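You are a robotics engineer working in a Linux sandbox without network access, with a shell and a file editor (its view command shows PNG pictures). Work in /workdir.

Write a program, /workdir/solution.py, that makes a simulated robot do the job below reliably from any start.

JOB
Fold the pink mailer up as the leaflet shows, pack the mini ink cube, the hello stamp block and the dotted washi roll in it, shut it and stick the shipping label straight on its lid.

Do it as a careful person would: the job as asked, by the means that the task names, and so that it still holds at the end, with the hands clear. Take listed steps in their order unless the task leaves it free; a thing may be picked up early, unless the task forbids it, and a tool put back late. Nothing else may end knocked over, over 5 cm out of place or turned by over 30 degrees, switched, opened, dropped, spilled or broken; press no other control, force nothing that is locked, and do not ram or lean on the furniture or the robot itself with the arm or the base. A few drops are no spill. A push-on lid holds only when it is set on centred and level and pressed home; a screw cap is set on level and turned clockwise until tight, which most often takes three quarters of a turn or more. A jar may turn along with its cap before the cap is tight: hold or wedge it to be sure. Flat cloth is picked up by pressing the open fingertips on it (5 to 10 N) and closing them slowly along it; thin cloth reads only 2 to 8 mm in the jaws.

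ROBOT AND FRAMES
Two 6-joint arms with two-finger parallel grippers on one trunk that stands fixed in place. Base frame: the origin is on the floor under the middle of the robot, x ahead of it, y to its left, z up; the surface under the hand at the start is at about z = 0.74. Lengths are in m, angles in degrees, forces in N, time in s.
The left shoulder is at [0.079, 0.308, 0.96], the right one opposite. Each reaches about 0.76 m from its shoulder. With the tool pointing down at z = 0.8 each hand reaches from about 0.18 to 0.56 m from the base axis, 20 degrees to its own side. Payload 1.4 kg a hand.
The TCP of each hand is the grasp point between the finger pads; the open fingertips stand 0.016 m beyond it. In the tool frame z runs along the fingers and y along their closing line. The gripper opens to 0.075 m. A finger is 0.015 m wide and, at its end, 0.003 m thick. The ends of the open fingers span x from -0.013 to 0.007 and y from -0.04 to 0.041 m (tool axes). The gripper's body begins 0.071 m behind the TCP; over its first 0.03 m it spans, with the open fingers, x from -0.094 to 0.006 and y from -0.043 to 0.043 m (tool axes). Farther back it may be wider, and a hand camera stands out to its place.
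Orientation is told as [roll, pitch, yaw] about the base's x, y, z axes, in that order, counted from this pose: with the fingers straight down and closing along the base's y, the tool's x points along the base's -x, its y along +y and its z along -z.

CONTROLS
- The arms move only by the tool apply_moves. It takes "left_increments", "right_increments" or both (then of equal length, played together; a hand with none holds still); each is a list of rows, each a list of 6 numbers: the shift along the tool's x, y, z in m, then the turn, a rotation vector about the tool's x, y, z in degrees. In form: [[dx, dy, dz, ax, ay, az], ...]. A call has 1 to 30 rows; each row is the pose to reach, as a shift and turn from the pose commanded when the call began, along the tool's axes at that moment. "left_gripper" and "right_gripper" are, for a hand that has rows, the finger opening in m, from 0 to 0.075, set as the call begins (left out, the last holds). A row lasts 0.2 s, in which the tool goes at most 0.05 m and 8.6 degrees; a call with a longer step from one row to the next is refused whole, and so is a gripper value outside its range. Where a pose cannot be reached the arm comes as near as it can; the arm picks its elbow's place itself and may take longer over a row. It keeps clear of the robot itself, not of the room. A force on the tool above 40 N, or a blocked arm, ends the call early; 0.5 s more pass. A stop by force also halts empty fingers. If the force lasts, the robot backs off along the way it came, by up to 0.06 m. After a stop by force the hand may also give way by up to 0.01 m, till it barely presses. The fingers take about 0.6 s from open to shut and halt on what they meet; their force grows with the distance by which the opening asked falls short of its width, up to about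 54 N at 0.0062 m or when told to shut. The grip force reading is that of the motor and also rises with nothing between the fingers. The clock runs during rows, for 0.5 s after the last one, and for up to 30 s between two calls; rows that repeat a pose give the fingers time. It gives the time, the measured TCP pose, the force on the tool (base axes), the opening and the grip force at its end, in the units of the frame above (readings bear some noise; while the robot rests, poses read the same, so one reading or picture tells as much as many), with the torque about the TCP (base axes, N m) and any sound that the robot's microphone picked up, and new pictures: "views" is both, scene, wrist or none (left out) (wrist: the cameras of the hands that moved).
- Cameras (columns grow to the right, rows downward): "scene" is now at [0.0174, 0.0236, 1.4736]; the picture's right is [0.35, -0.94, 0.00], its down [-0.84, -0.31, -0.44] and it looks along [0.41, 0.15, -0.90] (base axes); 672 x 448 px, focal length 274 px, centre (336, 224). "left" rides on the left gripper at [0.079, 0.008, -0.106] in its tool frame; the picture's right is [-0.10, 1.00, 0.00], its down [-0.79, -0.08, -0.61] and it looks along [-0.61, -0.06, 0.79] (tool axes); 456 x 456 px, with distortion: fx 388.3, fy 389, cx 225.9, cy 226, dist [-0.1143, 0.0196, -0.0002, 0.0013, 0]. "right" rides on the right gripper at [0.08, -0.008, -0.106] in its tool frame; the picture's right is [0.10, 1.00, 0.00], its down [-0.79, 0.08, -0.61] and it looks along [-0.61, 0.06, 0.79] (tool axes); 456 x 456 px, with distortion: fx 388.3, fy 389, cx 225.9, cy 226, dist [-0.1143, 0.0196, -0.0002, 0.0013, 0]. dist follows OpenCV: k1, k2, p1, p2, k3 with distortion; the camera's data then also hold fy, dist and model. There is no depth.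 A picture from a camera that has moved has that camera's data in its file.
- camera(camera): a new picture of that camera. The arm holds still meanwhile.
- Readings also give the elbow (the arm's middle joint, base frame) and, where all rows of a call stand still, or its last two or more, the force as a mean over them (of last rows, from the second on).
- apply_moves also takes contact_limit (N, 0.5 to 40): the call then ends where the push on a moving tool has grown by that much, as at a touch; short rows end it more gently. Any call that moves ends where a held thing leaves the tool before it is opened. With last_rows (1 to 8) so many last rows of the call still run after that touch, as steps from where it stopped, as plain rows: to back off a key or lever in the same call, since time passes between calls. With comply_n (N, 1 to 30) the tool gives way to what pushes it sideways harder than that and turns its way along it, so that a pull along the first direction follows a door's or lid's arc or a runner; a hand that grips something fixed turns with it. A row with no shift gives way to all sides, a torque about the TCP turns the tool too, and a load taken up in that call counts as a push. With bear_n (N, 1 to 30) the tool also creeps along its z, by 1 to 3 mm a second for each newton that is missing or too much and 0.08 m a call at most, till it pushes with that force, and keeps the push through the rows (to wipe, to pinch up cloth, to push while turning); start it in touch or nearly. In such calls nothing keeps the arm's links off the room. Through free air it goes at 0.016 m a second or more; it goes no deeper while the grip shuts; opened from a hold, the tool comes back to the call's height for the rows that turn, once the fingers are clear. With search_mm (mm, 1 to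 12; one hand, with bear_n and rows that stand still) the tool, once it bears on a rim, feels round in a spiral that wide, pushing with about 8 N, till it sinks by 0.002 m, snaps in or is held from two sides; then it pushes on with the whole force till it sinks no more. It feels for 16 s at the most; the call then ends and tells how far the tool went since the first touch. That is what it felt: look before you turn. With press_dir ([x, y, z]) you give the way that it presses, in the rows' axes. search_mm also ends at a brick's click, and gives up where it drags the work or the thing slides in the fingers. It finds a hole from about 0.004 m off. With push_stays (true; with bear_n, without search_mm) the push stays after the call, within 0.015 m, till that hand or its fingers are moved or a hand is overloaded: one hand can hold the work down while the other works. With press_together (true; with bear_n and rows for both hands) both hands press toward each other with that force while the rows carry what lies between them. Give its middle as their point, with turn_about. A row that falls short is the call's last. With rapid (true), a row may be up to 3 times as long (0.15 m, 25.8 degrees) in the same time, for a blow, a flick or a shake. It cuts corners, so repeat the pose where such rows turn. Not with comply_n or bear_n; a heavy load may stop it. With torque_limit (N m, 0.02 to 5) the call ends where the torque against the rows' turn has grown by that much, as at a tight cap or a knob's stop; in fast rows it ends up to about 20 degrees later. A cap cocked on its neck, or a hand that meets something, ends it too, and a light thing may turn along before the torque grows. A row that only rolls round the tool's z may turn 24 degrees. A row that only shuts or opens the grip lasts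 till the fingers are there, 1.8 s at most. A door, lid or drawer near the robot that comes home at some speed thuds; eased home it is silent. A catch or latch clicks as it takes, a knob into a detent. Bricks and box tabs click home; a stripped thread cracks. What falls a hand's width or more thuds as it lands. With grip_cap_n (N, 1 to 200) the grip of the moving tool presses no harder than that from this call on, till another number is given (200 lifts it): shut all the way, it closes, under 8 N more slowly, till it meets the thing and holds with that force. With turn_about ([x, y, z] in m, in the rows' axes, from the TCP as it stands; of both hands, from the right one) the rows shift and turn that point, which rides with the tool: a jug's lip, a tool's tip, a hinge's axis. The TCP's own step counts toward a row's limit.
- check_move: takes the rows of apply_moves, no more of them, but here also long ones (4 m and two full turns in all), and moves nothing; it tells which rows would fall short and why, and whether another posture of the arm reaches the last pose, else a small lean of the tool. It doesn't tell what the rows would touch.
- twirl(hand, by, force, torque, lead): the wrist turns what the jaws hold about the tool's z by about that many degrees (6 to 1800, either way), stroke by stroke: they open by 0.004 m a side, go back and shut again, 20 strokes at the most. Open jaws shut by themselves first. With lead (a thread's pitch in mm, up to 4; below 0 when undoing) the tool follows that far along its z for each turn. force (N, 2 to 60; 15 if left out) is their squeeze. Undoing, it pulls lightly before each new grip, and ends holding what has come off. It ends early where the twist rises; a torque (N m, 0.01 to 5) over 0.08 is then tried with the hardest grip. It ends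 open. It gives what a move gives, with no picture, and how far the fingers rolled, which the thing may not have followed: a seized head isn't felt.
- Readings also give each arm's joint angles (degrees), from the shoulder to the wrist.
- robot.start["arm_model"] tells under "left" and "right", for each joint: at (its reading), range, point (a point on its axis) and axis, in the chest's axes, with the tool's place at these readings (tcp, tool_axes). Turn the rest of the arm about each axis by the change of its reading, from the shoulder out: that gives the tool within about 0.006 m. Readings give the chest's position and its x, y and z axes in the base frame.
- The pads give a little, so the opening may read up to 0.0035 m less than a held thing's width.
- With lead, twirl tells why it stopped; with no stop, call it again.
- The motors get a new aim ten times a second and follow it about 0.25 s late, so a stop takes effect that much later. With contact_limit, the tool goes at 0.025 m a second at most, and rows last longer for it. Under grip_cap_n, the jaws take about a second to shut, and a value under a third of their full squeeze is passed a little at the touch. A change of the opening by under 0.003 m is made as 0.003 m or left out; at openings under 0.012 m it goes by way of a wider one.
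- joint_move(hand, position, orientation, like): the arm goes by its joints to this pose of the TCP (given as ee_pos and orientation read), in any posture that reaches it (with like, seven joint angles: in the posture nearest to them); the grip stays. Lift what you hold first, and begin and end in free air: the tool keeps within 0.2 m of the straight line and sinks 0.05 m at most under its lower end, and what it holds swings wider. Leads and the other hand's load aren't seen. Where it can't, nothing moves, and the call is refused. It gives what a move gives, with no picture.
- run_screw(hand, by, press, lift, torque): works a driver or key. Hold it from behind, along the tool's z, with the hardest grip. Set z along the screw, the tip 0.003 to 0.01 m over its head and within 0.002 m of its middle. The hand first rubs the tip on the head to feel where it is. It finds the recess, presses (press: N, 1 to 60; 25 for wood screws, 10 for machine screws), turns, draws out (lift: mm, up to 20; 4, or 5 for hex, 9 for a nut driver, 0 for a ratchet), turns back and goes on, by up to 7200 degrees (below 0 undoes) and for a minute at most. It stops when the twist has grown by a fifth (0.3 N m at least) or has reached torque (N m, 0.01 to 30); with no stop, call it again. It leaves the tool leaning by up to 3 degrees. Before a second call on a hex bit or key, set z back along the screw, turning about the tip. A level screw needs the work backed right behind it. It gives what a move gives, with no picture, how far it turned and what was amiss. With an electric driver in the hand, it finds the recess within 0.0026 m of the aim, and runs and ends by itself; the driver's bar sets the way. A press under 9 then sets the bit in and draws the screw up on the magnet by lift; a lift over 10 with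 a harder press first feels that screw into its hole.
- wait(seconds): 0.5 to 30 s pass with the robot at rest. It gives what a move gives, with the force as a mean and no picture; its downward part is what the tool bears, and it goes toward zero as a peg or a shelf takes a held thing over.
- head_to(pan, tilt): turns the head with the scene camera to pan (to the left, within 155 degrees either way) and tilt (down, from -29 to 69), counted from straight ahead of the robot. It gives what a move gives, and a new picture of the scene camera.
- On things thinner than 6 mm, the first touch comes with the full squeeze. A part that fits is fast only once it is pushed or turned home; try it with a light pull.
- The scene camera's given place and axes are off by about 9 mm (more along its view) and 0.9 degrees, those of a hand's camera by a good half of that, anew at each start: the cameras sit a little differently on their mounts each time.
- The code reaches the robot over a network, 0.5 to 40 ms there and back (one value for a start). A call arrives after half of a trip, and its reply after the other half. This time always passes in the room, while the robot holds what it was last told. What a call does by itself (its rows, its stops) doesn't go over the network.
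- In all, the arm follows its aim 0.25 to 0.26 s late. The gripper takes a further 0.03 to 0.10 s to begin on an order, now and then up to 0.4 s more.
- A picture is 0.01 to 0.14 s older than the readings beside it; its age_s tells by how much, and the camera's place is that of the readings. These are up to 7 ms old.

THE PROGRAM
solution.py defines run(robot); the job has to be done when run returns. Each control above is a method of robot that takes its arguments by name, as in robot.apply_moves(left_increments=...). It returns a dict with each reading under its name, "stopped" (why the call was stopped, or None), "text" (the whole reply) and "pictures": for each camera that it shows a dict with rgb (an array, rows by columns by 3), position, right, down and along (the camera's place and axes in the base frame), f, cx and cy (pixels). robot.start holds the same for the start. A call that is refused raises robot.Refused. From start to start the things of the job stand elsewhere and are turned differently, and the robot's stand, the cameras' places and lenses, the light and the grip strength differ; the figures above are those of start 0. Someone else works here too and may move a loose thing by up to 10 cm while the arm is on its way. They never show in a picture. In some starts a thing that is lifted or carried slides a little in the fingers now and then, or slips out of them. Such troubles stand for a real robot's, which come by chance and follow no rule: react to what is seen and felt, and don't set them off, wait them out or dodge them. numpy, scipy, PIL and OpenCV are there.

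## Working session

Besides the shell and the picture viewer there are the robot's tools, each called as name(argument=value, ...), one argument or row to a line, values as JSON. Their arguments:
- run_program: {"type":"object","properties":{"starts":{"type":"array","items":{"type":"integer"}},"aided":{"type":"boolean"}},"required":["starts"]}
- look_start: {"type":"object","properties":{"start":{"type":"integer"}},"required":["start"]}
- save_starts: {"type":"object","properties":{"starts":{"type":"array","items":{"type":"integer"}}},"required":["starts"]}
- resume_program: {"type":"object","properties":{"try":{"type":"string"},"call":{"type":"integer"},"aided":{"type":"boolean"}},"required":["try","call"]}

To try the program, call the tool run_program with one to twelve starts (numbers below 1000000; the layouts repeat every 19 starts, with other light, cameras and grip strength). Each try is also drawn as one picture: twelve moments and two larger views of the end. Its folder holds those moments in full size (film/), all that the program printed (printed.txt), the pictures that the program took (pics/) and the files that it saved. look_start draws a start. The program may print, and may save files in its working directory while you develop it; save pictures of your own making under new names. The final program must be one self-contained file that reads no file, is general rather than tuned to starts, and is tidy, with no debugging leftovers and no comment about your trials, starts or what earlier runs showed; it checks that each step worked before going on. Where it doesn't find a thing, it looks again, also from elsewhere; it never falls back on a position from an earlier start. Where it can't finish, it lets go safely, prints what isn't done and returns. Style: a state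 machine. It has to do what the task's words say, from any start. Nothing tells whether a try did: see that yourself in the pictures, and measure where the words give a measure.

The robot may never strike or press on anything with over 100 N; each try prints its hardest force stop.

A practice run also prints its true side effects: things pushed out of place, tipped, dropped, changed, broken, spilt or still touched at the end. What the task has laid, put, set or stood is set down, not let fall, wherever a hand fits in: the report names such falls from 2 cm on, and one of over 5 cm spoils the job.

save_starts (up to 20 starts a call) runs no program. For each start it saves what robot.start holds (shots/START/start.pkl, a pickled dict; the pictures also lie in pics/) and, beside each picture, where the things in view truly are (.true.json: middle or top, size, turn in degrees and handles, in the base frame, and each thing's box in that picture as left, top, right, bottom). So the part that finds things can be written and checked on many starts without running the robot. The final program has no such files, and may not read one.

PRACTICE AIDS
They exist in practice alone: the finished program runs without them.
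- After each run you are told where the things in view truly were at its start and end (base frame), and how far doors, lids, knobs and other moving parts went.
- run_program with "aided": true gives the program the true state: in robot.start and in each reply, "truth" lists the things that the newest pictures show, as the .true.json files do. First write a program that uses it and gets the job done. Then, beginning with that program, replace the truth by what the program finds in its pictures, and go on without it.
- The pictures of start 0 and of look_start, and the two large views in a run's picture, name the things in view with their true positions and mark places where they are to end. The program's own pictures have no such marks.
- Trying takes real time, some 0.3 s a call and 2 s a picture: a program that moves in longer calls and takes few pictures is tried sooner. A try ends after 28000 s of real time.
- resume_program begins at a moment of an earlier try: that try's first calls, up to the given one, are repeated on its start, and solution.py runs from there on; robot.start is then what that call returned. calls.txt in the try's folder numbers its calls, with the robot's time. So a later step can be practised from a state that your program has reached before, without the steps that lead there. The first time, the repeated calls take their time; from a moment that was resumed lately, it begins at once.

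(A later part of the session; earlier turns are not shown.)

resume_program(
  try="105_start181",
  call=657,
  aided=true,
)

```text
start 181: the program ran to its end; ended at 1044 s after 96 calls; force stops 0; side effects: km box front is still touched; picture: runs/107_start181/film.png
truly, at the start (base frame, m): pink mailer middle [0.254, -0.219, 0.75], turned -132.0 degrees; mini ink cube middle [0.367, 0.056, 0.758], turned -145.0 degrees; pink mailer inside top [0.257, -0.221, 0.752], turned -132.0 degrees; hello stamp block middle [0.507, -0.019, 0.758], turned 69.0 degrees; dotted washi roll middle [0.536, -0.205, 0.757], turned -79.0 degrees; shipping label middle [0.038, -0.501, 0.824], turned -135.0 degrees; pink mailer left front ear middle [0.265, -0.091, 0.75], turned to -0.0 degrees (shut 90.0, open 0.0); pink mailer left inner wall middle [0.366, -0.093, 0.75], turned to -0.0 degrees (shut 90.0, open 0.0); pink mailer left wall top middle [0.347, -0.114, 0.75], turned to -0.0 degrees (shut 90.0, open 0.0); pink mailer left outer wall middle [0.327, -0.136, 0.75], turned to 0.0 degrees (shut 90.0, open 0.0); pink mailer front wall middle [0.196, -0.167, 0.75], turned to 0.0 degrees (shut 90.0, open 0.0); pink mailer right lid wing middle [0.309, -0.39, 0.75], turned to 0.0 degrees (shut 90.0, open 0.0); mailer leaflet middle [0.481, -0.501, 0.873], turned -135.0 degrees; pink mailer right back ear middle [0.243, -0.346, 0.75], turned to 0.0 degrees (shut 90.0, open 0.0); pink mailer left back ear middle [0.379, -0.193, 0.75], turned to 0.0 degrees (shut 90.0, open 0.0); pink mailer lid middle [0.37, -0.321, 0.75], turned to -0.0 degrees (shut 90.0, open 0.0)
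truly, at the end (base frame, m): pink mailer middle [0.358, -0.094, 0.75], turned -99.0 degrees; mini ink cube middle [0.345, -0.068, 0.761], turned 171.0 degrees; pink mailer inside top [0.362, -0.095, 0.752], turned -99.0 degrees; hello stamp block middle [0.338, -0.129, 0.761], turned -9.0 degrees; dotted washi roll middle [0.385, -0.096, 0.76], turned -144.0 degrees; shipping label middle [0.038, -0.501, 0.824], turned -135.0 degrees; pink mailer front wall middle [0.307, -0.086, 0.777], turned to 89.8 degrees (shut 90.0, open 0.0); pink mailer left inner wall middle [0.37, -0.019, 0.779], turned to 99.6 degrees (shut 90.0, open 0.0); pink mailer left wall top middle [0.37, -0.015, 0.804], turned to 79.5 degrees (shut 90.0, open 0.0); pink mailer left outer wall middle [0.371, -0.012, 0.777], turned to 89.6 degrees (shut 90.0, open 0.0); pink mailer right lid wing middle [0.382, -0.169, 0.855], turned to 94.0 degrees (shut 90.0, open 0.0); pink mailer left lid wing middle [0.404, -0.029, 0.855], turned to 91.9 degrees (shut 90.0, open 0.0); pink mailer back wall middle [0.409, -0.102, 0.777], turned to 89.2 degrees (shut 90.0, open 0.0); pink mailer right wall top middle [0.346, -0.173, 0.804], turned to 79.7 degrees (shut 90.0, open 0.0); pink mailer right back ear middle [0.375, -0.178, 0.776], turned to 89.4 degrees (shut 90.0, open 0.0); pink mailer lid middle [0.412, -0.102, 0.853], turned to -1.5 degrees (shut 90.0, open 0.0)
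truly, parts that move: pink mailer left front ear turns from 90 (shut) to 0 (open) degrees: -0 at the start, -0 to 89.5 on the way, 89.4 at the end; pink mailer left inner wall turns from 90 (shut) to 0 (open) degrees: -0 at the start, -0 to 99.6 on the way, 99.6 at the end; pink mailer left wall top turns from 90 (shut) to 0 (open) degrees: -0 at the start, -0 to 79.5 on the way, 79.5 at the end; pink mailer left outer wall turns from 90 (shut) to 0 (open) degrees: 0 at the start, 0 to 89.6 on the way, 89.6 at the end; pink mailer front wall turns from 90 (shut) to 0 (open) degrees: 0 at the start, 0 to 91.1 on the way, 89.8 at the end; pink mailer right lid wing turns from 90 (shut) to 0 (open) degrees: 0 at the start, 0 to 158.2 on the way, 94 at the end; pink mailer right back ear turns from 90 (shut) to 0 (open) degrees: 0 at the start, 0 to 89.5 on the way, 89.4 at the end; pink mailer left back ear turns from 90 (shut) to 0 (open) degrees: 0 at the start, 0 to 89.5 on the way, 89.4 at the end
wing: a wing does not stay folded
```

```bash
cd /workdir && G='bend_far|==|!!' W=110 dev/lg 107 657 900
```

```text
[672] bend_far l[70 104 98] e[-3.4 1.2 -3.2] F[1 0 1] g0.0/40 W8/12 rbe:89
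[673] bend_far l[36 108 100] e[-4 -1.4 0.3] F[-2 -0 0] g0.0/40 W8/13 front:91 lbe:90 lw:17 rbe:90 :T361,-93,-9
[674] bend_far l[11 100 90] e[-6.3 2 -6.7] F[-0 -2 1] g0.0/40 W9/14 lw:42
[675] bend_far l[11 100 90] e[-6.6 1.9 -6.7] F[0 -2 2] g0.0/40 W5/14 
[676] bend_far l[12 100 90] e[-5.9 1.9 -6.7] F[1 -2 3] g0.0/40 W4/13 
[677] bend_far l[12 76 94] e[-2.4 2.1 -8.3] F[1 -1 3] g0.0/39 W4/13 front:90 lfe:90 lbe:89 lw:80 :T361,-94,-9 
[678] bend_far l[13 74 95] e[-1 0.6 -6.4] F[1 -1 4] g0.0/40 W4/14 lw:82
[679] bend_far l[18 55 96] e[-2.8 1.4 -6.9] F[1 -0 3] g0.0/39 W6/13 back:86 lid:-10 lw:108 :T361,-94,-9 z1 t0 
[680] bend_far l[21 52 101] e[-0.2 -1.8 -2.1] F[0 0 4] g0.0/40 W5/14 lid:-11 lw:106 :T361,-94,-9 teal:348,-67,
[681] bend_far l[49 31 123] e[12.3 -8.7 20.1] F[1 0 -0] g0.0/40 W5/13 back:89 lid:-1 lo:89 lw:55 rbe:89 teal:3
[682] bend_far l[44 37 111] e[7.4 -2.5 8.2] F[-0 1 0] g0.0/40 W0/14 
[683] bend_far l[38 42 102] e[1.5 2.2 -1.3] F[-0 0 -0] g0.0/40 W2/14 tan:341,-129,12,-9
[685] bend_far l[52 141 122] e[-2.2 0.3 0.1] F[0 -1 -0] g0.0/39 W6/13 lw:24 teal:348,-67,12,171
!! wing: a wing does not stay folded
== 688 wing left f1 t=945.2
[710] bend_far l[41 108 102] e[-0.2 -0.6 0.1] F[0 1 0] g0.0/42 W8/10 back:91 lw:29
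[711] bend_far l[7 87 97] e[-8.1 -5.5 -1.4] F[-0 0 1] g0.0/42 W4/11 back:88 lw:72
[712] bend_far l[9 87 96] e[-7 -5.5 -1.8] F[1 1 1] g0.0/42 W2/11 
[713] bend_far l[12 88 98] e[-3.2 -4.4 -0.5] F[1 1 1] g0.0/42 W5/10 
[714] bend_far l[21 75 104] e[6.8 1.4 2.5] F[0 -1 0] g0.0/41 W7/9 lw:90
[715] bend_far l[26 57 103] e[4.8 3.1 0.1] F[0 -1 1] g0.0/41 W2/10 back:90 lid:-4 lw:124 :T360,-94,-9 tan:340,
[716] bend_far l[42 38 110] e[5.3 -1.7 7 ] F[2 -0 -0] g0.0/42 W8/9 back:89 lid:-5 lw:161
[717] bend_far l[40 41 106] e[3 1 2.5] F[1 -0 -1] g0.0/42 W4/10 lw:157
[719] bend_far l[54 139 125] e[0.1 -2 3.5] F[-0 -0 -1] g0.0/42 W4/10 lid:-2 lo:89 lw:92 :T360,-95,-9 tan:340,-
== 722 wing right f0 t=994.4
[742] bend_far r[71 -103 98] e[-2.6 -0.2 -3 ] F[1 -1 1] g0.0/39 W11/5 back:91 ro:90
[743] bend_far r[34 -109 101] e[-6.5 0.1 1.1] F[-1 1 -1] g0.0/39 W13/6 front:91 lbe:90 rbe:90 rw:19 :T358,-94,
[744] bend_far r[14 -96 99] e[-3.4 2.1 1.5] F[-1 1 0] g0.0/39 W13/5 rw:56 purple:385,-96,14,-144 t1
[745] bend_far r[14 -73 103] e[-0 0.3 0.8] F[0 2 0] g0.0/38 W12/5 front:90 back:93 rw:92 :T358,-94,-9 z1 t0 te
[746] bend_far r[23 -53 109] e[1.9 1.3 5.4] F[4 4 -4] g0.0/39 W12/4 back:90 lid:-3 lbe:89 rw:126 :T358,-94,-9 
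[747] bend_far r[40 -39 106] e[3.2 1 2.9] F[1 0 1] g0.0/39 W12/6 back:89 lid:-5 ro:89 rw:158 tan:338,-129,12,-
[749] bend_far r[53 -141 121] e[-1.1 0 -0.7] F[0 0 0] g0.0/39 W12/4 rbe:89 rw:94
== 752 END tuck_flap t=1043.0
```

```bash
cd /workdir && dev/py - <<'E'
import sys; sys.path.insert(0,'dev')
from ed import *
redef("def fold_wing(", '''def fold_wing(hand):
    """The finger keeps well inside the wing's edge while it points along the wing, and later pushes a little outwards
    so as not to slide towards the crease."""
    start = hand.angle("wing")

    def pose(wing):
        lean, towards, radius = between(wing, (0, 52, 82, 36), (25, 54, 83, 33), (50, 56, 84, 33), (90, 58, 105, 38),
                                        (120, 58, 135, 37), (160, 58, 165, 37))
        sway = min(0.6 * max(wing - start, 0), np.interp(wing, (20, 50, 90, 160), (12, 10, 0, -5.5)))  # the lid gives way
        point = on("left wing", (LID_HINGE + 48, WING_HINGE + radius, -6), back=90, lid=sway, left_wing=wing)
        return stance(point, 170, (lean, towards))

    def push(wing):
        force, behind = between(wing, (0, 0, 0), (15, 2.8, 0), (45, 3, 0), (80, 3, 15), (110, 2.2, 0))
        return *(-force * polar(wing - behind)), 0

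    bend_far(hand, pose, push, start - 5, 160, (-5, 32, 20))
''')
E
dev/py dev/build.py dev until=tuck_flap fail=2 from=105.181:657
```

```text
(no output)
```

resume_program(
  try="105_start181",
  call=657,
  aided=true,
)

```text
start 181: the program ran to its end; ended at 991 s after 57 calls; force stops 0; side effects: km box front is still touched; picture: runs/108_start181/film.png
truly, at the start (base frame, m): pink mailer middle [0.254, -0.219, 0.75], turned -132.0 degrees; mini ink cube middle [0.367, 0.056, 0.758], turned -145.0 degrees; pink mailer inside top [0.257, -0.221, 0.752], turned -132.0 degrees; hello stamp block middle [0.507, -0.019, 0.758], turned 69.0 degrees; dotted washi roll middle [0.536, -0.205, 0.757], turned -79.0 degrees; shipping label middle [0.038, -0.501, 0.824], turned -135.0 degrees; pink mailer left front ear middle [0.265, -0.091, 0.75], turned to -0.0 degrees (shut 90.0, open 0.0); pink mailer left inner wall middle [0.366, -0.093, 0.75], turned to -0.0 degrees (shut 90.0, open 0.0); pink mailer left wall top middle [0.347, -0.114, 0.75], turned to -0.0 degrees (shut 90.0, open 0.0); pink mailer left outer wall middle [0.327, -0.136, 0.75], turned to 0.0 degrees (shut 90.0, open 0.0); pink mailer front wall middle [0.196, -0.167, 0.75], turned to 0.0 degrees (shut 90.0, open 0.0); pink mailer right lid wing middle [0.309, -0.39, 0.75], turned to 0.0 degrees (shut 90.0, open 0.0); mailer leaflet middle [0.481, -0.501, 0.873], turned -135.0 degrees; pink mailer right back ear middle [0.243, -0.346, 0.75], turned to 0.0 degrees (shut 90.0, open 0.0); pink mailer left back ear middle [0.379, -0.193, 0.75], turned to 0.0 degrees (shut 90.0, open 0.0); pink mailer lid middle [0.37, -0.321, 0.75], turned to -0.0 degrees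 (shut 90.0, open 0.0)
truly, at the end (base frame, m): pink mailer middle [0.365, -0.095, 0.75], turned -98.0 degrees; mini ink cube middle [0.351, -0.068, 0.761], turned 171.0 degrees; pink mailer inside top [0.368, -0.095, 0.752], turned -98.0 degrees; hello stamp block middle [0.344, -0.13, 0.761], turned -9.0 degrees; dotted washi roll middle [0.391, -0.096, 0.76], turned -144.0 degrees; shipping label middle [0.038, -0.501, 0.824], turned -135.0 degrees; pink mailer front wall middle [0.313, -0.087, 0.777], turned to 89.6 degrees (shut 90.0, open 0.0); pink mailer left wall top middle [0.376, -0.015, 0.804], turned to 79.5 degrees (shut 90.0, open 0.0); pink mailer left inner wall middle [0.376, -0.019, 0.779], turned to 99.6 degrees (shut 90.0, open 0.0); pink mailer left outer wall middle [0.377, -0.012, 0.777], turned to 89.6 degrees (shut 90.0, open 0.0); pink mailer right lid wing middle [0.389, -0.169, 0.855], turned to 94.9 degrees (shut 90.0, open 0.0); pink mailer left lid wing middle [0.41, -0.029, 0.855], turned to 92.3 degrees (shut 90.0, open 0.0); pink mailer back wall middle [0.416, -0.102, 0.777], turned to 89.2 degrees (shut 90.0, open 0.0); pink mailer right wall top middle [0.353, -0.174, 0.804], turned to 79.7 degrees (shut 90.0, open 0.0); pink mailer right back ear middle [0.382, -0.178, 0.776], turned to 89.4 degrees (shut 90.0, open 0.0); pink mailer lid middle [0.418, -0.103, 0.853], turned to -1.5 degrees (shut 90.0, open 0.0)
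truly, parts that move: pink mailer left front ear turns from 90 (shut) to 0 (open) degrees: -0 at the start, -0 to 89.4 on the way, 89.4 at the end; pink mailer left inner wall turns from 90 (shut) to 0 (open) degrees: -0 at the start, -0 to 99.6 on the way, 99.6 at the end; pink mailer left wall top turns from 90 (shut) to 0 (open) degrees: -0 at the start, -0 to 79.5 on the way, 79.5 at the end; pink mailer left outer wall turns from 90 (shut) to 0 (open) degrees: 0 at the start, 0 to 89.6 on the way, 89.6 at the end; pink mailer front wall turns from 90 (shut) to 0 (open) degrees: 0 at the start, 0 to 91.3 on the way, 89.6 at the end; pink mailer right lid wing turns from 90 (shut) to 0 (open) degrees: 0 at the start, 0 to 159.7 on the way, 94.9 at the end; pink mailer right back ear turns from 90 (shut) to 0 (open) degrees: 0 at the start, 0 to 89.5 on the way, 89.4 at the end; pink mailer left back ear turns from 90 (shut) to 0 (open) degrees: 0 at the start, 0 to 89.5 on the way, 89.4 at the end
```

```bash
cd /workdir && G='bend_far|==|!!' W=110 dev/lg 108 657 900
```

```text
[672] bend_far l[71 102 101] e[-1.4 0 -1.1] F[0 0 0] g0.0/40 W7/12 lo:90 rbe:89
[673] bend_far l[38 106 101] e[-3.2 -0.6 -0.5] F[-2 -0 0] g0.0/40 W10/13 front:91 lbe:90 lw:16 rbe:90 :T365,-9
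[674] bend_far l[14 95 98] e[-6.3 -1.3 -0.7] F[-1 -2 0] g0.0/40 W8/13 lw:56
[675] bend_far l[12 72 104] e[-1.6 -1.8 0.8] F[0 -2 0] g0.0/40 W4/14 front:90 back:93 lw:93 :T365,-95,-9 z1 t0
[676] bend_far l[23 56 104] e[2.2 1.5 -0.2] F[1 -1 1] g0.0/40 W4/12 back:90 lid:-3 lw:124 rbe:89 :T365,-95,-9 
[677] bend_far l[40 38 111] e[3.3 -2 6.5] F[3 -1 -1] g0.0/40 W7/12 back:89 lid:-5 lo:89 lw:158
[678] bend_far l[39 39 105] e[2.3 -0.3 0.7] F[1 0 0] g0.0/40 W5/14 lw:156
[680] bend_far l[53 139 123] e[-1.3 -0.9 0.6] F[0 -0 -0] g0.0/40 W7/13 lid:-2 lw:92
== 683 wing right f0 t=941.7
[703] bend_far r[71 -103 102] e[-1.6 -1.2 -0.9] F[0 -0 0] g0.0/42 W12/4 back:88 ro:90 :T365,-95,-8 z1 t0 tan:3
[704] bend_far r[37 -106 103] e[-4.2 0.6 1.4] F[-2 1 -1] g0.0/42 W13/6 front:91 lbe:90 rbe:90 rw:15 :T364,-95,
[705] bend_far r[17 -95 100] e[-3 1.3 1.1] F[-1 2 0] g0.0/41 W13/6 rw:53
[706] bend_far r[12 -72 104] e[-1.6 1.5 1.1] F[0 2 0] g0.0/42 W13/6 front:90 back:90 rw:93 :T364,-95,-8 z1 t0 
[707] bend_far r[23 -55 104] e[2 -1.1 0.2] F[0 1 1] g0.0/42 W12/3 back:89 lid:-3 lbe:89 rw:124 :T364,-95,-8 ta
[708] bend_far r[40 -38 107] e[3.5 1.8 2.6] F[-0 -0 2] g0.0/41 W12/6 back:88 lid:-5 rw:159
[710] bend_far r[54 -140 122] e[-0.2 0.3 -0.8] F[-0 0 0] g0.0/42 W11/3 back:89 rbe:89 rw:95 :T365,-95,-8
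== 713 END tuck_flap t=990.4
```

```bash
cd /workdir && cat src/35_things.py | sed -n 60,117p; G='find tan|==|!!' W=130 dev/lg 105.184 500 620 | tail -30; ls runs/105_start184/pics | tail -4
```

```text
                                           for grow, drop in ((1, 0), (1, 10), (-10, 0))]))

    def spots(self, view, hidden, mat, level):
        """Roughly where on the mat the picture shows a patch of the thing's colour and size, if anywhere."""
        xs, ys = (np.arange(-half - 10, half + 10, 2.0) for half in MAT)
        points = place(mat, lattice(xs, ys, [level + self.height])).reshape(len(xs), len(ys), 3)
        tinted = view.read(view.tinted(self.tint) * (1 - hidden), points)
        near, wide = (cv2.GaussianBlur(tinted, (0, 0), self.half[1] / k, borderType=cv2.BORDER_CONSTANT) for k in (3, 1))
        ground, shown = (cv2.blur(view.read(image * (1.0 - hidden), points), (60, 60))
                         for image in (sum(map(view.tinted, self.ground)), 1.0))
        share = (near - wide) * np.clip(ground / (0.3 * shown + 0.01), 0, 1) ** 2
        moved = 0 if self.pose is None else norm(points[..., :2] - self.pose[:2, 3])
        best = (share / (1 + moved / 200)).argmax()
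        return [points.reshape(-1, 3)[best]] if share.flat[best] > (0.25 if self.tint == "white" else 0.1) else []

    def find(self, view, hidden, mat, level=0.0):
        """Fits the outline of the thing's top to a picture. Tells whether it is there."""
        fits = [self.fit(view, hidden, vec(*spot[:2], level + self.height), plan_of(mat)[2])
                for spot in self.spots(view, hidden, mat, level)]
        score, plan = max(fits, key=lambda fit: fit[0], default=(0, None))
        if score:
            self.pose = lying(*plan, level)
        return score > 0

    def fit(self, view, hidden, spot, yaw):
        """The best (x, y, yaw) for the outline near a spot, after its score. That is 0 if too little of it shows."""
        red, green, _ = cv2.split(np.sqrt(view.colours(0.8)))
        pixel, shown = norm(spot - view.pose[:3, 3]) / view.focal[0], 1.0 - hidden

        def contrast(plans, width):
            inner, outer = (spread_out(self.outline(sign * width, spot[2]), plans) for sign in (-1, 1))
            steps = [view.read(image, inner) - view.read(image, outer) for image in (red, green)]
            return np.tanh(np.hypot(*steps) / 5) * view.read(shown, inner) * view.read(shown, outer)

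        plan, reach, twist = vec(*spot[:2], yaw), self.radius * 0.6, self.symmetry / 2
        for shift, angle in ((2.0, 5.0), (0.6, 1.5), (0.2, 0.4)):
            plan = best_plan(lambda plans: contrast(plans, max(shift, pixel)).sum(axis=1), plan, reach, shift, twist, angle)
            reach, twist = shift, angle
        edges = contrast(plan[None], 1.5 * max(1.0, pixel))
        return edges.mean() * ((edges > 0.2).mean() > 0.6), plan


class Item(Thing):
    """A thing to pack, with its place in the mailer and the hand's lean that gets it there past the lid."""

    def __init__(self, name, tint, size, symmetry, berth, lean):
        super().__init__(name, tint, size, symmetry)
        self.berth, self.lean = frame((*berth, CARD)), lean

    def spots(self, view, hidden, mat, level):
        """Its sides have its colour too. Glare may wash that out, so it is also looked for where it was last."""
        return super().spots(view, hidden, mat, level - self.height / 3) + ([] if self.pose is None else [self.pose[:3, 3]])

    def grasp(self, side, lean):
        """The hand's pose in the item's frame, across its width."""
        return lying(0, 0, side) @ stance((3, 0, 3 + 6 * abs(sin(lean))), 180, (lean, 180))


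== 537 pack right f0 t=727.7
[546] find tan s [268. 370. -90.] (array([264., 374.,   9.]), 89.0, 0)
== 572 pack right f0 t=775.4
[577] find tan s [268.  369.8 -90. ] (array([264., 374.,   9.]), 89.0, 0)
== 601 pack right f0 t=816.7
[606] find tan s [268.  369.8 -90. ] (array([264., 374.,   9.]), 89.0, 0)
[608] find tan l NOT FOUND (array([165., 367.,   9.]), 88.0, 0)
!! pack: the stamp block is not where it was
== 608 pack right f1 t=831.7
[615] find tan s NOT FOUND (array([165., 367.,   9.]), 88.0, 0)
[616] find tan s [ 341.3 -277.2   86.5] (array([165., 367.,   9.]), 88.0, 0)
!! pack: there is no way to put the stamp block aside
== 616 pack right f2 t=840.9
656_scene.json
656_scene.png
665_scene.json
665_scene.png
```

```bash
cd /workdir && G='find tan|==|!!' W=130 dev/lg 105.184 616 700 | tail -30; sed -n 1,60p src/35_things.py; ls runs/105_start184/pics | awk -F_ '$1>=606' | grep png | tr '\n' ' '
```

```text
[616] find tan s [ 341.3 -277.2   86.5] (array([165., 367.,   9.]), 88.0, 0)
!! pack: there is no way to put the stamp block aside
== 616 pack right f2 t=840.9
[623] find tan s [ 341.3 -277.6   86.5] (array([165., 367.,   9.]), 88.0, 0)
!! pack: there is no way to put the stamp block aside
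== 623 pack right f3 t=848.5
[630] find tan s [ 341.5 -277.4   86.1] (array([165., 367.,   9.]), 88.0, 0)
!! pack: there is no way to put the stamp block aside
== 630 give_up right f0 t=855.5
!! Not done: packing it, shutting it, sticking the label on
== 638 END None t=864.1
# ---------------------------------------------------------------------------------------------
# The other things, and finding them

MAT = vec(210, 400)  # half its depth and width


def spread_out(points, plans):
    """The points of a thing for each (x, y, yaw) of it."""
    flat = np.outer(np.exp(1j * np.radians(plans[:, 2])), points[:, 0] + 1j * points[:, 1])
    heights = np.broadcast_to(points[:, 2], flat.shape)
    return np.stack([flat.real + plans[:, :1], flat.imag + plans[:, 1:2], heights], axis=-1)


def best_plan(score, guess, reach, shift, twist, angle):
    """The best (x, y, yaw) within reach and twist of a guess, in steps of shift and angle."""
    shifts = np.arange(-np.ceil(reach / shift), np.ceil(reach / shift) + 1) * shift
    plans = guess + lattice(shifts, shifts, np.arange(-np.ceil(twist / angle), np.ceil(twist / angle) + 1) * angle)
    return plans[np.concatenate([score(part) for part in np.array_split(plans, len(plans) // 1000 + 1)]).argmax()]


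def border(half, grow, height, count=12):
    """Points round a rectangle, each moved outward by grow."""
    run = np.linspace(-0.85, 0.85, count)
    return np.vstack([lattice(run * half[0], vec(1, -1) * (half[1] + grow), [height]),
                      lattice(vec(1, -1) * (half[0] + grow), run * half[1], [height])])


def find_mat(view, image):
    """The mat's pose, x away from the robot, from the evidence of green in a picture."""
    ground = lattice(range(0, 800, 10), range(-700, 700, 10), [0])
    green = ground[view.read(image, ground) > 0.5]
    require(len(green) > 400, "the mat is not in sight")
    guess, reach, twist = vec(*np.median(green, axis=0)), 200, 80
    for shift, angle in ((25, 5), (6, 1), (1.5, 0.3)):
        inner, outer = (np.vstack([border(MAT, sign * k * shift, 0, 20) for k in (1, 2)]) for sign in (-1, 1))
        guess = best_plan(lambda plans: np.minimum(view.read(image, spread_out(inner, plans)),
                                                   -view.read(image, spread_out(outer, plans))).sum(axis=1),
                          guess, reach, shift, twist, angle)
        reach, twist = shift, angle
    return lying(*guess)


class Thing:
    """A thing with a flat top of one colour. Its pose lies under its middle, x along its length."""

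    def __init__(self, name, tint, size, symmetry, ground=("green", "pink")):
        self.name, self.tint, self.symmetry, self.ground = name, tint, symmetry, ground
        self.half, self.height = vec(*size[:2]) / 2, size[2]
        self.radius = self.half[0] if symmetry < 90 else norm(self.half)
        self.pose = None

    def outline(self, grow, height):
        if self.symmetry >= 90:
            return border(self.half, grow, height)
        angles = np.arange(0, 360, 7.5)
        return np.c_[(self.radius + grow) * cos(angles), (self.radius + grow) * sin(angles), np.full(48, height)]

    def points(self):
        return place(self.pose, np.vstack([self.outline(grow, self.height - drop)[::2]
                                           for grow, drop in ((1, 0), (1, 10), (-10, 0))]))
614_left.png 615_scene.png 632_scene.png 634_left.png 641_scene.png 642_scene.png 649_scene.png 656_scene.png 665_scene.png 
```

```bash
cd /workdir && dev/py dev/mont.py 2 1 runs/105_start184/pics/634_left.png runs/105_start184/pics/642_scene.png
```

```text
(456, 1344, 3)
```

View /workdir/tmp/m.png

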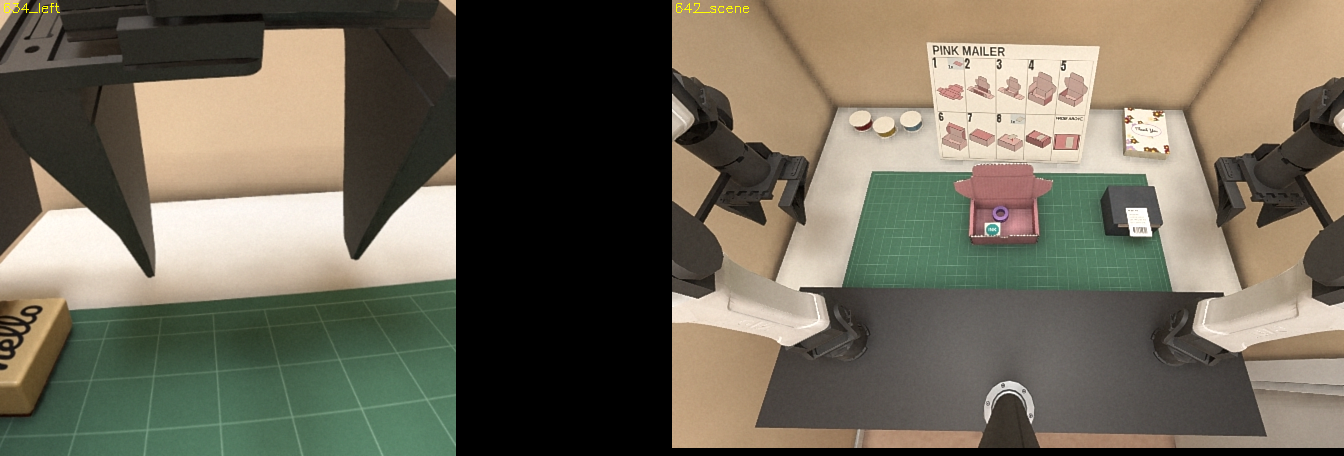

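```bash
cd /workdir && sed -n 160,234p src/10_geometry.py; grep -n "def robot_mask" -A22 src/40_tracker.py; grep -n "^TINTS" -A14 src/30_vision.py; grep -n "def has_tint" -A10 src/30_vision.py; grep -n "def tinted" -A12 src/30_vision.py
```

```text
        out = vec(cos(q[0]), sense * sin(q[0]), 0)
        across = vec(-out[1], out[0], 0)
        pitch = q[1] + q[2] + q[3]
        slopes = vec(90, q[1], q[1] + q[2] - FOREARM_BEND, pitch, pitch + 90)
        ways = np.outer(sin(slopes), out) + np.outer(cos(slopes), EZ)
        steps = ways[:4] * links[:4, None]
        steps[0] += links[4] * across
        points = SHOULDER[hand] + np.cumsum([np.zeros(3), *steps, np.zeros(3)], axis=0)
        z = ways[3] * sin(q[4]) + sense * across * cos(q[4])
        x = ways[4] * cos(q[5]) + sense * cross(z, ways[4]) * sin(q[5])
        rotation = np.array([x, cross(z, x), z]).T
        self.points = place(mount, points)
        self.axes = np.array([sense * EZ, across, across, across, sense * ways[4], sense * z]) @ mount[:3, :3].T
        self.ways = np.array([*ways[:4], across]) @ mount[:3, :3].T
        self.pose = mount @ frame(points[5] + rotation @ WRIST_TO_TIP, rotation)

    def levers(self, point):
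        """Motion of a point of the hand in mm per radian of each joint."""
        return np.cross(self.axes, point - self.points)

    def gravity(self):
        """Torque of the arm's weight on each joint in N m."""
        p, z = self.points, self.pose[:3, 2]
        centres = np.array([(p[1] + p[2]) / 2, (p[2] + p[3]) / 2, 0.2 * p[3] + 0.8 * p[4], p[4] + 5 * z, p[4] + 80 * z])
        torque = np.zeros(6)
        for joint in range(1, 6):
            moment = np.dot(LINK_MASS[joint - 1:], centres[joint - 1:] - p[joint])
            torque[joint] = cross(moment, -0.00981 * EZ) @ self.axes[joint]
        return torque


def solve_arm(hand, pose):
    """Joint angles of the nominal arm for a pose, and how far they stay inside its limits."""
    sense = -SIDE[hand]
    x, z = pose[:3, 0], pose[:3, 2]
    wrist = pose[:3, 3] - pose[:3, :3] @ WRIST_TO_TIP - SHOULDER[hand]
    swing = atan2(wrist[1], wrist[0])
    out = vec(cos(swing), sin(swing), 0)
    sideways = np.degrees(np.arcsin(np.clip(z[1] * out[0] - z[0] * out[1], -1, 1)))
    pitch = atan2(z @ out, z[2]) % 360
    reach, rise = wrist @ out - LINKS[0] - LINKS[3] * sin(pitch), wrist[2] - LINKS[3] * cos(pitch)
    upper, fore, span = LINKS[1], LINKS[2], np.hypot(reach, rise)
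    bend = np.degrees(np.arccos(np.clip((span ** 2 - upper ** 2 - fore ** 2) / (2 * upper * fore), -1, 1)))
    lift = atan2(reach, rise) - atan2(fore * sin(bend), upper + fore * cos(bend))
    unrolled = out * cos(pitch) - EZ * sin(pitch)
    roll = atan2(cross(unrolled, x) @ z, unrolled @ x)
    elbow = bend + FOREARM_BEND
    q = vec(sense * swing, lift, elbow, pitch - lift - elbow, 90 - sense * sideways, sense * roll)
    return q, min((q - JOINT_RANGE[:, 0]).min(), (JOINT_RANGE[:, 1] - q).min(), upper + fore - span)


def read_pose(reply, hand):
    rotation = Rotation.from_euler("xyz", reply[hand + "_orientation"], degrees=True).as_matrix() @ DOWN
    return frame(to_world(reply[hand + "_ee_pos"]) + TIP_BEYOND_TCP * rotation[:, 2], rotation)


def read_joints(reply, hand):
    """Joint angles, refined by the position reading, which has finer steps than they have."""
    q = (np.delete(reply[hand + "_joint angles"], 2) * 3 + solve_arm(hand, read_pose(reply, hand))[0]) / 4
    chain = Chain(hand, q)
    tcp = place(chain.pose, -TIP_BEYOND_TCP * EZ)
    levers = np.radians(chain.levers(tcp))
    miss = to_world(reply[hand + "_ee_pos"]) - tcp
    return q + levers @ np.linalg.solve(levers.T @ levers + np.eye(3), miss)


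def true_chain(hand, q, errors, swing=0.0):
    """The real arm at read joint angles; swing is the way (-1 to 1) the first joint last went."""
    load = Chain(hand, q).gravity()
    play = np.tanh(20 * load)
    play[0] = -swing
    mount = frame(errors[0:3]) @ about(SHOULDER[hand], errors[3:6])
    return Chain(hand, q + errors[6:12] + JOINT_FLEX * load + JOINT_PLAY * play, LINKS + errors[12:17], mount)


75:    def robot_mask(self, view):
76-        lumps = [lump for hand in HANDS for lump in arm_lumps(hand, self.chain(hand, view), view.gaps[hand])]
77-        return view.mask_of(lumps + [lattice(*BASE_PLATE) - 12 * EX], 2 if view.name == "scene" else 5)
78-
79-    # -- what may have changed
80-
81-    def reset(self, index, value, spread):
82-        self.state[index] = value
83-        self.cover[index, :] = self.cover[:, index] = 0
84-        self.cover[index, index] = np.square(spread)
85-
86-    def put_box(self, x, y, yaw, shift, twist):
87-        self.reset(BOX_AT + np.arange(6), (x, y, 0, 0, 0, yaw), (shift, shift, 0.01, 0.01, 0.01, twist))
88-
89-    def loosen(self, shift, twist):
90-        index = np.arange(BOX_AT, len(self.state))
91-        bends = [0 if crease in self.locked else 3 if abs(angle) > 5 else 0.5 for crease, angle in self.angles.items()]
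92-        self.cover[index, index] += np.square([shift, shift, 0, 0, 0, twist, *bends])
93-
94-    def lock(self, angles):
95-        self.locked |= set(angles)
96-        for crease, angle in angles.items():
97-            self.expect(crease, angle, 0.6)
86:TINTS = {  # hue, how far it may be off, least saturation
87-    "green": (141, 31, 0.18), "pink": (352, 20, 0.12), "teal": (177, 13, 0.38), "tan": (42, 17, 0.16),
88-    "purple": (274, 26, 0.18),
89-}
90-MAT_COLOUR = np.float32([75, 112, 93])
91-
92-
93-def has_tint(colours, name):
94-    hue, richness, value = cv2.split(cv2.cvtColor(colours, cv2.COLOR_RGB2HSV))
95-    middle, spread, least = TINTS[name]
96-    return (np.abs(wrap(hue - middle)) < spread) & (richness > least) & (value > 35)
97-
98-
99-class View:
100-    """One picture, its lens, and the robot's state when it was taken."""
93:def has_tint(colours, name):
94-    hue, richness, value = cv2.split(cv2.cvtColor(colours, cv2.COLOR_RGB2HSV))
95-    middle, spread, least = TINTS[name]
96-    return (np.abs(wrap(hue - middle)) < spread) & (richness > least) & (value > 35)
97-
98-
99-class View:
100-    """One picture, its lens, and the robot's state when it was taken."""
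101-
102-    def __init__(self, name, picture, joints, swings, gaps):
103-        self.name, self.rgb = name, np.asarray(picture["rgb"])
135:    def tinted(self, name):
136-        """1 where the picture shows the named colour, else 0. The mat tells the picture's colour cast."""
137-        colours = self.colours(0.7)
138-        mat = has_tint(colours, "green")
139-        if name in ("green", "pink"):
140-            return np.float32(has_tint(colours, name))
141-        shown = np.median(colours[mat], axis=0) if mat.sum() > 1000 else MAT_COLOUR
142-        true = colours * MAT_COLOUR / shown
143-        if name in TINTS:
144-            return np.float32(has_tint(true, name))
145-        richness = np.minimum(*(cv2.cvtColor(image, cv2.COLOR_RGB2HSV)[..., 1] for image in (colours, true)))
146-        value = colours.max(axis=2) / shown.max()
147-        return np.float32((richness < 0.12) & (value > 1.3) if name == "white" else (value < 1) & ~mat)
```

```bash
cd /workdir && grep -n "def hand_shape" -B12 -A42 src/30_vision.py | sed -n 1,75p | cut -d- -f2- | cut -c1-150; dev/py dev/build.py lib >/dev/null; cat > dev/near.py <<'E'
import sys; sys.path.insert(0,'dev')
from at import *
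import builtins
job=job_at('105.184',608); room=job.room
for item in room.items[::-1]:
  pts=room.obstacles('left',item)
  for y in (380,300,200):
    row=[]
    for x in (150,165,180,195,210,225):
        s=''
        for yaw in range(0,max(item.symmetry,1),30 if item.symmetry>100 else 22)[:6]:
            pose=lying(x,y,yaw)
            g=next(grasps(room,'left',item,pose,LEANS,pts),None)
            s+='#' if g else '.'
        row.append(f'{x}:{s}')
    builtins.print(item.tint,y,*row,flush=True)
E
dev/py dev/near.py
```

```text
    """Points spread over the faces of convex lumps."""
    clouds = []
    for lump in lumps:
        count = int(norm(np.ptp(lump, axis=0)) / step) + 1
        shares = lattice(range(count + 1), range(count + 1)) / count
        shares = np.c_[shares, 1 - shares.sum(axis=1)]
        clouds.append((shares[shares[:, 2] > -1e-9] @ lump[ConvexHull(lump).simplices]).reshape(-1, 3))
    points = np.vstack(clouds)
    return points[np.unique((points / (0.7 * step)).round(), axis=0, return_index=True)[1]]


@functools.cache
61:def hand_shape(hand, gap):
    """The planes that bound the hand's lumps, where each lump's planes begin, and the lumps' corners."""
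    lumps = hand_lumps(hand, np.eye(4), gap)
    planes = [np.unique(ConvexHull(lump).equations.round(5), axis=0) for lump in lumps]
    return np.vstack(planes), np.cumsum([0] + [len(part) for part in planes[:-1]]), np.vstack(lumps)


def clearance(hand, chain, gap, points):
    """About how far the hand and the forearm are from the nearest of the points, up to 30 mm."""
    planes, firsts, _ = hand_shape(hand, round(gap))
    points = points[norm(points - chain.points[4]) < 260]
    local = place(inverse(chain.pose), points)
    local = local[(np.abs(local - (0, 0, -105)) < (130, 100, 140)).all(axis=1)]
    gaps = np.maximum.reduceat(local @ planes[:, :3].T + planes[:, 3], firsts, axis=1)
    least = gaps.min(initial=30)
    for a, b, radius in arm_drums(hand, chain)[:4]:
        along = (points - a) @ unit(b - a)
        beside = norm(points - a - np.outer(along, unit(b - a))) - radius
        least = np.maximum(np.maximum(-along, along - norm(b - a)), beside).min(initial=least)
    return least


# ---------------------------------------------------------------------------------------------
# Pictures

TINTS = {  # hue, how far it may be off, least saturation
    "green": (141, 31, 0.18), "pink": (352, 20, 0.12), "teal": (177, 13, 0.38), "tan": (42, 17, 0.16),
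    "purple": (274, 26, 0.18),
}
MAT_COLOUR = np.float32([75, 112, 93])


def has_tint(colours, name):
    hue, richness, value = cv2.split(cv2.cvtColor(colours, cv2.COLOR_RGB2HSV))
    middle, spread, least = TINTS[name]
    return (np.abs(wrap(hue - middle)) < spread) & (richness > least) & (value > 35)


class View:
    """One picture, its lens, and the robot's state when it was taken."""

    def __init__(self, name, picture, joints, swings, gaps):
        self.name, self.rgb = name, np.asarray(picture["rgb"])
tan 380 150:...... 165:...... 180:#....# 195:##...# 210:##..## 225:###.##
tan 300 150:...... 165:...... 180:#....# 195:##...# 210:###.## 225:###.##
tan 200 150:...... 165:...... 180:#....# 195:.#.... 210:###.#. 225:###.##
teal 380 150:..... 165:..... 180:..... 195:..... 210:..... 225:.....
teal 300 150:..... 165:..... 180:...#. 195:..##. 210:.###. 225:.###.
teal 200 150:..... 165:..... 180:#..## 195:.##.. 210:####. 225:#####
purple 380 150:. 165:. 180:. 195:. 210:. 225:.
purple 300 150:. 165:. 180:# 195:# 210:# 225:#
purple 200 150:. 165:. 180:# 195:# 210:# 225:#
```

```bash
cd /workdir && sed -n 1,40p src/30_vision.py | cut -c1-140; cat > dev/near.py <<'E'
import sys; sys.path.insert(0,'dev')
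from at import *
import builtins
job=job_at('105.184',608); room=job.room
item=room.items[2]; pts=room.fixed
for y in (390,300,200,100):
    best={}
    for lean in (45,35,25,-25,-32,-40):
      for yaw in range(0,360,15):
        for x in range(125,200,5):
            g=lying(x,y,yaw)@item.grasp(0,lean)
            if room.allows('left',[shifted(g,4*EZ),g@frame(-45*EZ)],OPEN,pts,6): best.setdefault(lean,[]).append((x,yaw)); break
    builtins.print(y,{k:sorted(v)[:3] for k,v in best.items()},flush=True)
E
dev/py dev/near.py
```

```text
# ---------------------------------------------------------------------------------------------
# The robot's own shape, as convex lumps

CAMERA_MOUNT = {
    "left": frame((78.92, 7.38, -121.79), turn((-28.412, -31.349, 91.751))),
    "right": frame((80.97, -7.25, -122.88), turn((-30.532, -27.698, 81.105))),
}
FINGER_LUMPS = (  # x, z and thickness
    ((6, 0, 1.8), (-6, 0, 1.8), (7, -25, 6), (-30, -25, 7)),
    ((7, -25, 6), (-30, -25, 7), (8, -62, 21), (-55, -50, 18), (8, -80, 21), (-55, -80, 24)),
    ((-55, -50, 18), (-55, -80, 24), (-92, -66, 29), (-92, -80, 29)),
)
BASE_PLATE = ((-75, 152), (-425, 425), (55, 146))


def drum(a, b, radius):
    u = unit(cross(b - a, vec(0.37, 0.59, 0.71)))
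    angles = np.arange(0, 360, 36)
    ring = radius * (np.outer(cos(angles), u) + np.outer(sin(angles), cross(unit(b - a), u)))
    return np.vstack([a + ring, b + ring])


def hand_lumps(hand, pose, gap):
    eye = CAMERA_MOUNT[hand][:3, 3] + (2, 0, -8)
    lumps = [[(x, s * (gap / 2 + y), z) for x, z, thick in lump for y in (0, thick)]
             for lump in FINGER_LUMPS for s in (1, -1)]
    lumps += [lattice((-94, 8), (-gap / 2 - 29, gap / 2 + 29), (-74, -88)), lattice((-94, 8), (-44, 44), (-76, -102)),
              drum(vec(-44, 0, -100), vec(-44, 0, -215), 31), lattice((-92, -70), (-16, 16), (-100, -122)),
              eye + lattice((-15, 15), (-12, 12), (-15, 15)), drum(eye, vec(-20, 0, -130), 5)]
    return [place(pose, lump) for lump in lumps]


def arm_drums(hand, chain):
    """Ends and radius of the arm's motors and tubes."""
    p, across = chain.points, chain.axes[2]
    outward = SIDE[hand] * chain.axes[4]
    knuckle = p[2] + 60 * turn(-(90 - FOREARM_BEND) * across) @ chain.ways[2]
    return [(p[4] + 30 * outward, p[4] + 102 * outward, 33), (p[3] + 10 * outward, p[4] + 10 * outward, 42),
            (p[3] - 45 * across, p[3] + 45 * across, 36), (knuckle, p[3], 40),
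            (knuckle - 52 * across, knuckle + 52 * across, 42), (p[2] - 52 * across, p[2] + 52 * across, 42),
390 {-25: [(185, 0), (185, 315), (185, 330)], -32: [(165, 0), (165, 345), (170, 15)]}
300 {-25: [(180, 330), (185, 0), (185, 345)], -32: [(165, 0), (165, 345), (170, 15)]}
200 {-25: [(185, 0), (185, 315), (185, 330)], -32: [(165, 0), (165, 15), (165, 330)]}
100 {-25: [(185, 0), (185, 315), (185, 330)], -32: [(160, 345), (165, 0), (170, 15)]}
```

```bash
cd /workdir && cat dev/fev.py dev/fer.py dev/cases.py | cut -c1-260
```

```text
"""fev.py [gain] : finder over all saved cases"""
from cases import *
import builtins; P=builtins.print
class Fk: tracker=None
g=float(sys.argv[1]) if sys.argv[1:] else 1
for tint in sys.argv[2:] or ('teal','tan','purple','white'):
    n=0; miss=[]; bad=[]; seen=set()
    for tag,v,a,pre,t,yaw,ok in cases(tint):
        key=(tag.split('.')[1].split(':')[0],v.name,tuple(t//8),tuple(v.pose[:3,3]//20),a[2:])
        if len(a)<2 or key in seen or t[2]>(20 if tint!='white' else 90) or tint=='white' and t[2]<70: continue
        seen.add(key); R=Room(Fk); th=[x for x in (R.label,*R.items) if x.tint==tint][0]; th.pose=pre.get('pose')
        if g!=1: v.rgb=np.clip(v.rgb*vec(g,1,1/g),0,255).astype(np.uint8)
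        vis=v.read(1.0-a[0],place(lying(*t[:2],yaw),th.outline(0,th.height))).mean()>.9
        ok=th.find(v,*a); n+=vis
        if ok and (norm(th.pose[:2,3]-t[:2])>26 or th.symmetry>60 and abs(wrap((plan_of(th.pose)[2]-yaw)*360/th.symmetry))*th.symmetry/360>8 and tint!='white'): bad.append(tag+v.name[0])
        if vis and not ok: miss.append(tag+v.name[0])
    P(tint,n,'miss',len(miss),*miss[:9],'BAD',len(bad),*bad[:6],flush=True)
"""wrist-find error relative to the scene find's error in the same run"""
from cases import *
import builtins; P=builtins.print
class Fk: tracker=None
for tint in sys.argv[1:]:
    off={}; E=[]; seen=set()
    for tag,v,a,pre,t,yaw,ok in cases(tint):
        key=(tag.split('.')[1].split(':')[0],tuple(v.pose[:3,3]//10))
        if len(a)!=2 or v.name=='scene' or t[2]>10 or pre.get('pose') is None or key in seen or tag<'084': continue
        seen.add(key); R=Room(Fk); th=[x for x in R.items if x.tint==tint][0]; th.pose=pre['pose']; p0=th.pose[:2,3]
        if th.find(v,*a):
            u=unit(t[:2]-v.pose[:2,3]); E.append((v.pose[2,3],(th.pose[:2,3]-p0)@u,(th.pose[:2,3]-t[:2])@u))
        else: P('miss',tag)
    E=np.array(sorted(E)); P(tint,' '.join('%.0f:%.0f/%.0f'%tuple(e) for e in E[E[:,0]<125]))
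"""all saved find cases with truth: cases(tint) -> (tag, view, args, prior state, truth xyz, yaw, was found)"""
from mv import *
import glob,re,os
def cases(tint):
    for f in sorted(glob.glob(f'/workdir/runs/*/f[0-9]*{tint}.pkl')):
        d=os.path.dirname(f); n=int(os.path.basename(f)[1:5])
        L=[l for l in open(d+'/log.txt') if l.startswith(f'[{n}] find {tint}')]
        if not L: continue
        m=re.search(r'\(array\(\[(.*?)\]\), ([-\d.]+)',L[-1])
        if not m: continue
        D=pickle.load(open(f,'rb'))
        yield f"{d[-12:].split('/')[-1].replace('_start','.')}:{n}",unplain(D['view']),D['a'],D.get('self',{}),np.array([float(x) for x in m.group(1).split(',')]),float(m.group(2)),'NOT' not in L[-1]
```

```bash
cd /workdir && cat > dev/ffp.py <<'E'
"""ffp.py tint : hide the true item, list what is found instead, and the colour share inside true / false fits"""
from cases import *
import builtins; P=builtins.print
class Fk: tracker=None
for tint in sys.argv[1:]:
    seen=set(); T=[]; Fp=[]
    for tag,v,a,pre,t,yaw,ok in cases(tint):
        key=(tag.split('.')[1].split(':')[0],v.name,tuple(t//8),tuple(v.pose[:3,3]//20),a[2:])
        if len(a)!=2 or key in seen or t[2]>20 or tag<'085': continue
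        seen.add(key); R=Room(Fk); th=[x for x in R.items if x.tint==tint][0]; th.pose=pre.get('pose')
        def inside():
            pts=place(th.pose,np.vstack([th.outline(-g,th.height) for g in (2,5,8,11)])); return v.read(v.tinted(tint),pts).mean()
        if th.find(v,*a) and norm(th.pose[:2,3]-t[:2])<26: T.append((round(float(inside()),2),tag+v.name[0])); ref=th.pose
        else: ref=lying(*t[:2],yaw)
        th.pose=pre.get('pose')
        hid=np.maximum(a[0],v.mask_of([place(ref,np.vstack([th.outline(12,z) for z in (0,24)]))],2))
        if th.find(v,hid,a[1]): Fp.append((round(float(inside()),2),tag+v.name[0],place(inverse(a[1]),th.pose[:3,3])[:2].round().tolist()))
    P(tint,len(T),'true lowest',sorted(T)[:8]); P('  false',len(Fp),sorted(Fp)[::-1][:14],flush=True)
E
(dev/py dev/ffp.py tan > tmp/a.txt 2>&1 & dev/py dev/ffp.py teal purple > tmp/b.txt 2>&1; wait); cat tmp/a.txt tmp/b.txt
```

```text
tan 94 true lowest [(0.26, '092.147:6s'), (0.43, '097.167:55s'), (0.44, '097.167:6s'), (0.49, '097.167:481s'), (0.77, '097.170:52s'), (0.79, '097.170:467s'), (0.81, '097.170:6s'), (0.86, '097.163:91l')]
  false 1 [(0.03, '092.140:94l', [156.0, 259.0])]
teal 98 true lowest [(0.0, '100.160:504s'), (0.0, '102.162:509r'), (0.0, '102.162:518r'), (0.0, '102.162:527r'), (0.01, '097.167:532l'), (0.11, '088.142:52s'), (0.11, '088.142:6s'), (0.12, '100.160:54s')]
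  false 0 []
purple 97 true lowest [(0.72, '097.170:469l'), (0.8, '088.133:420l'), (0.84, '100.164:406l'), (0.86, '097.163:474l'), (0.88, '097.170:97l'), (0.89, '088.135:57l'), (0.89, '097.159:104l'), (0.89, '100.162:109r')]
  false 0 []
```

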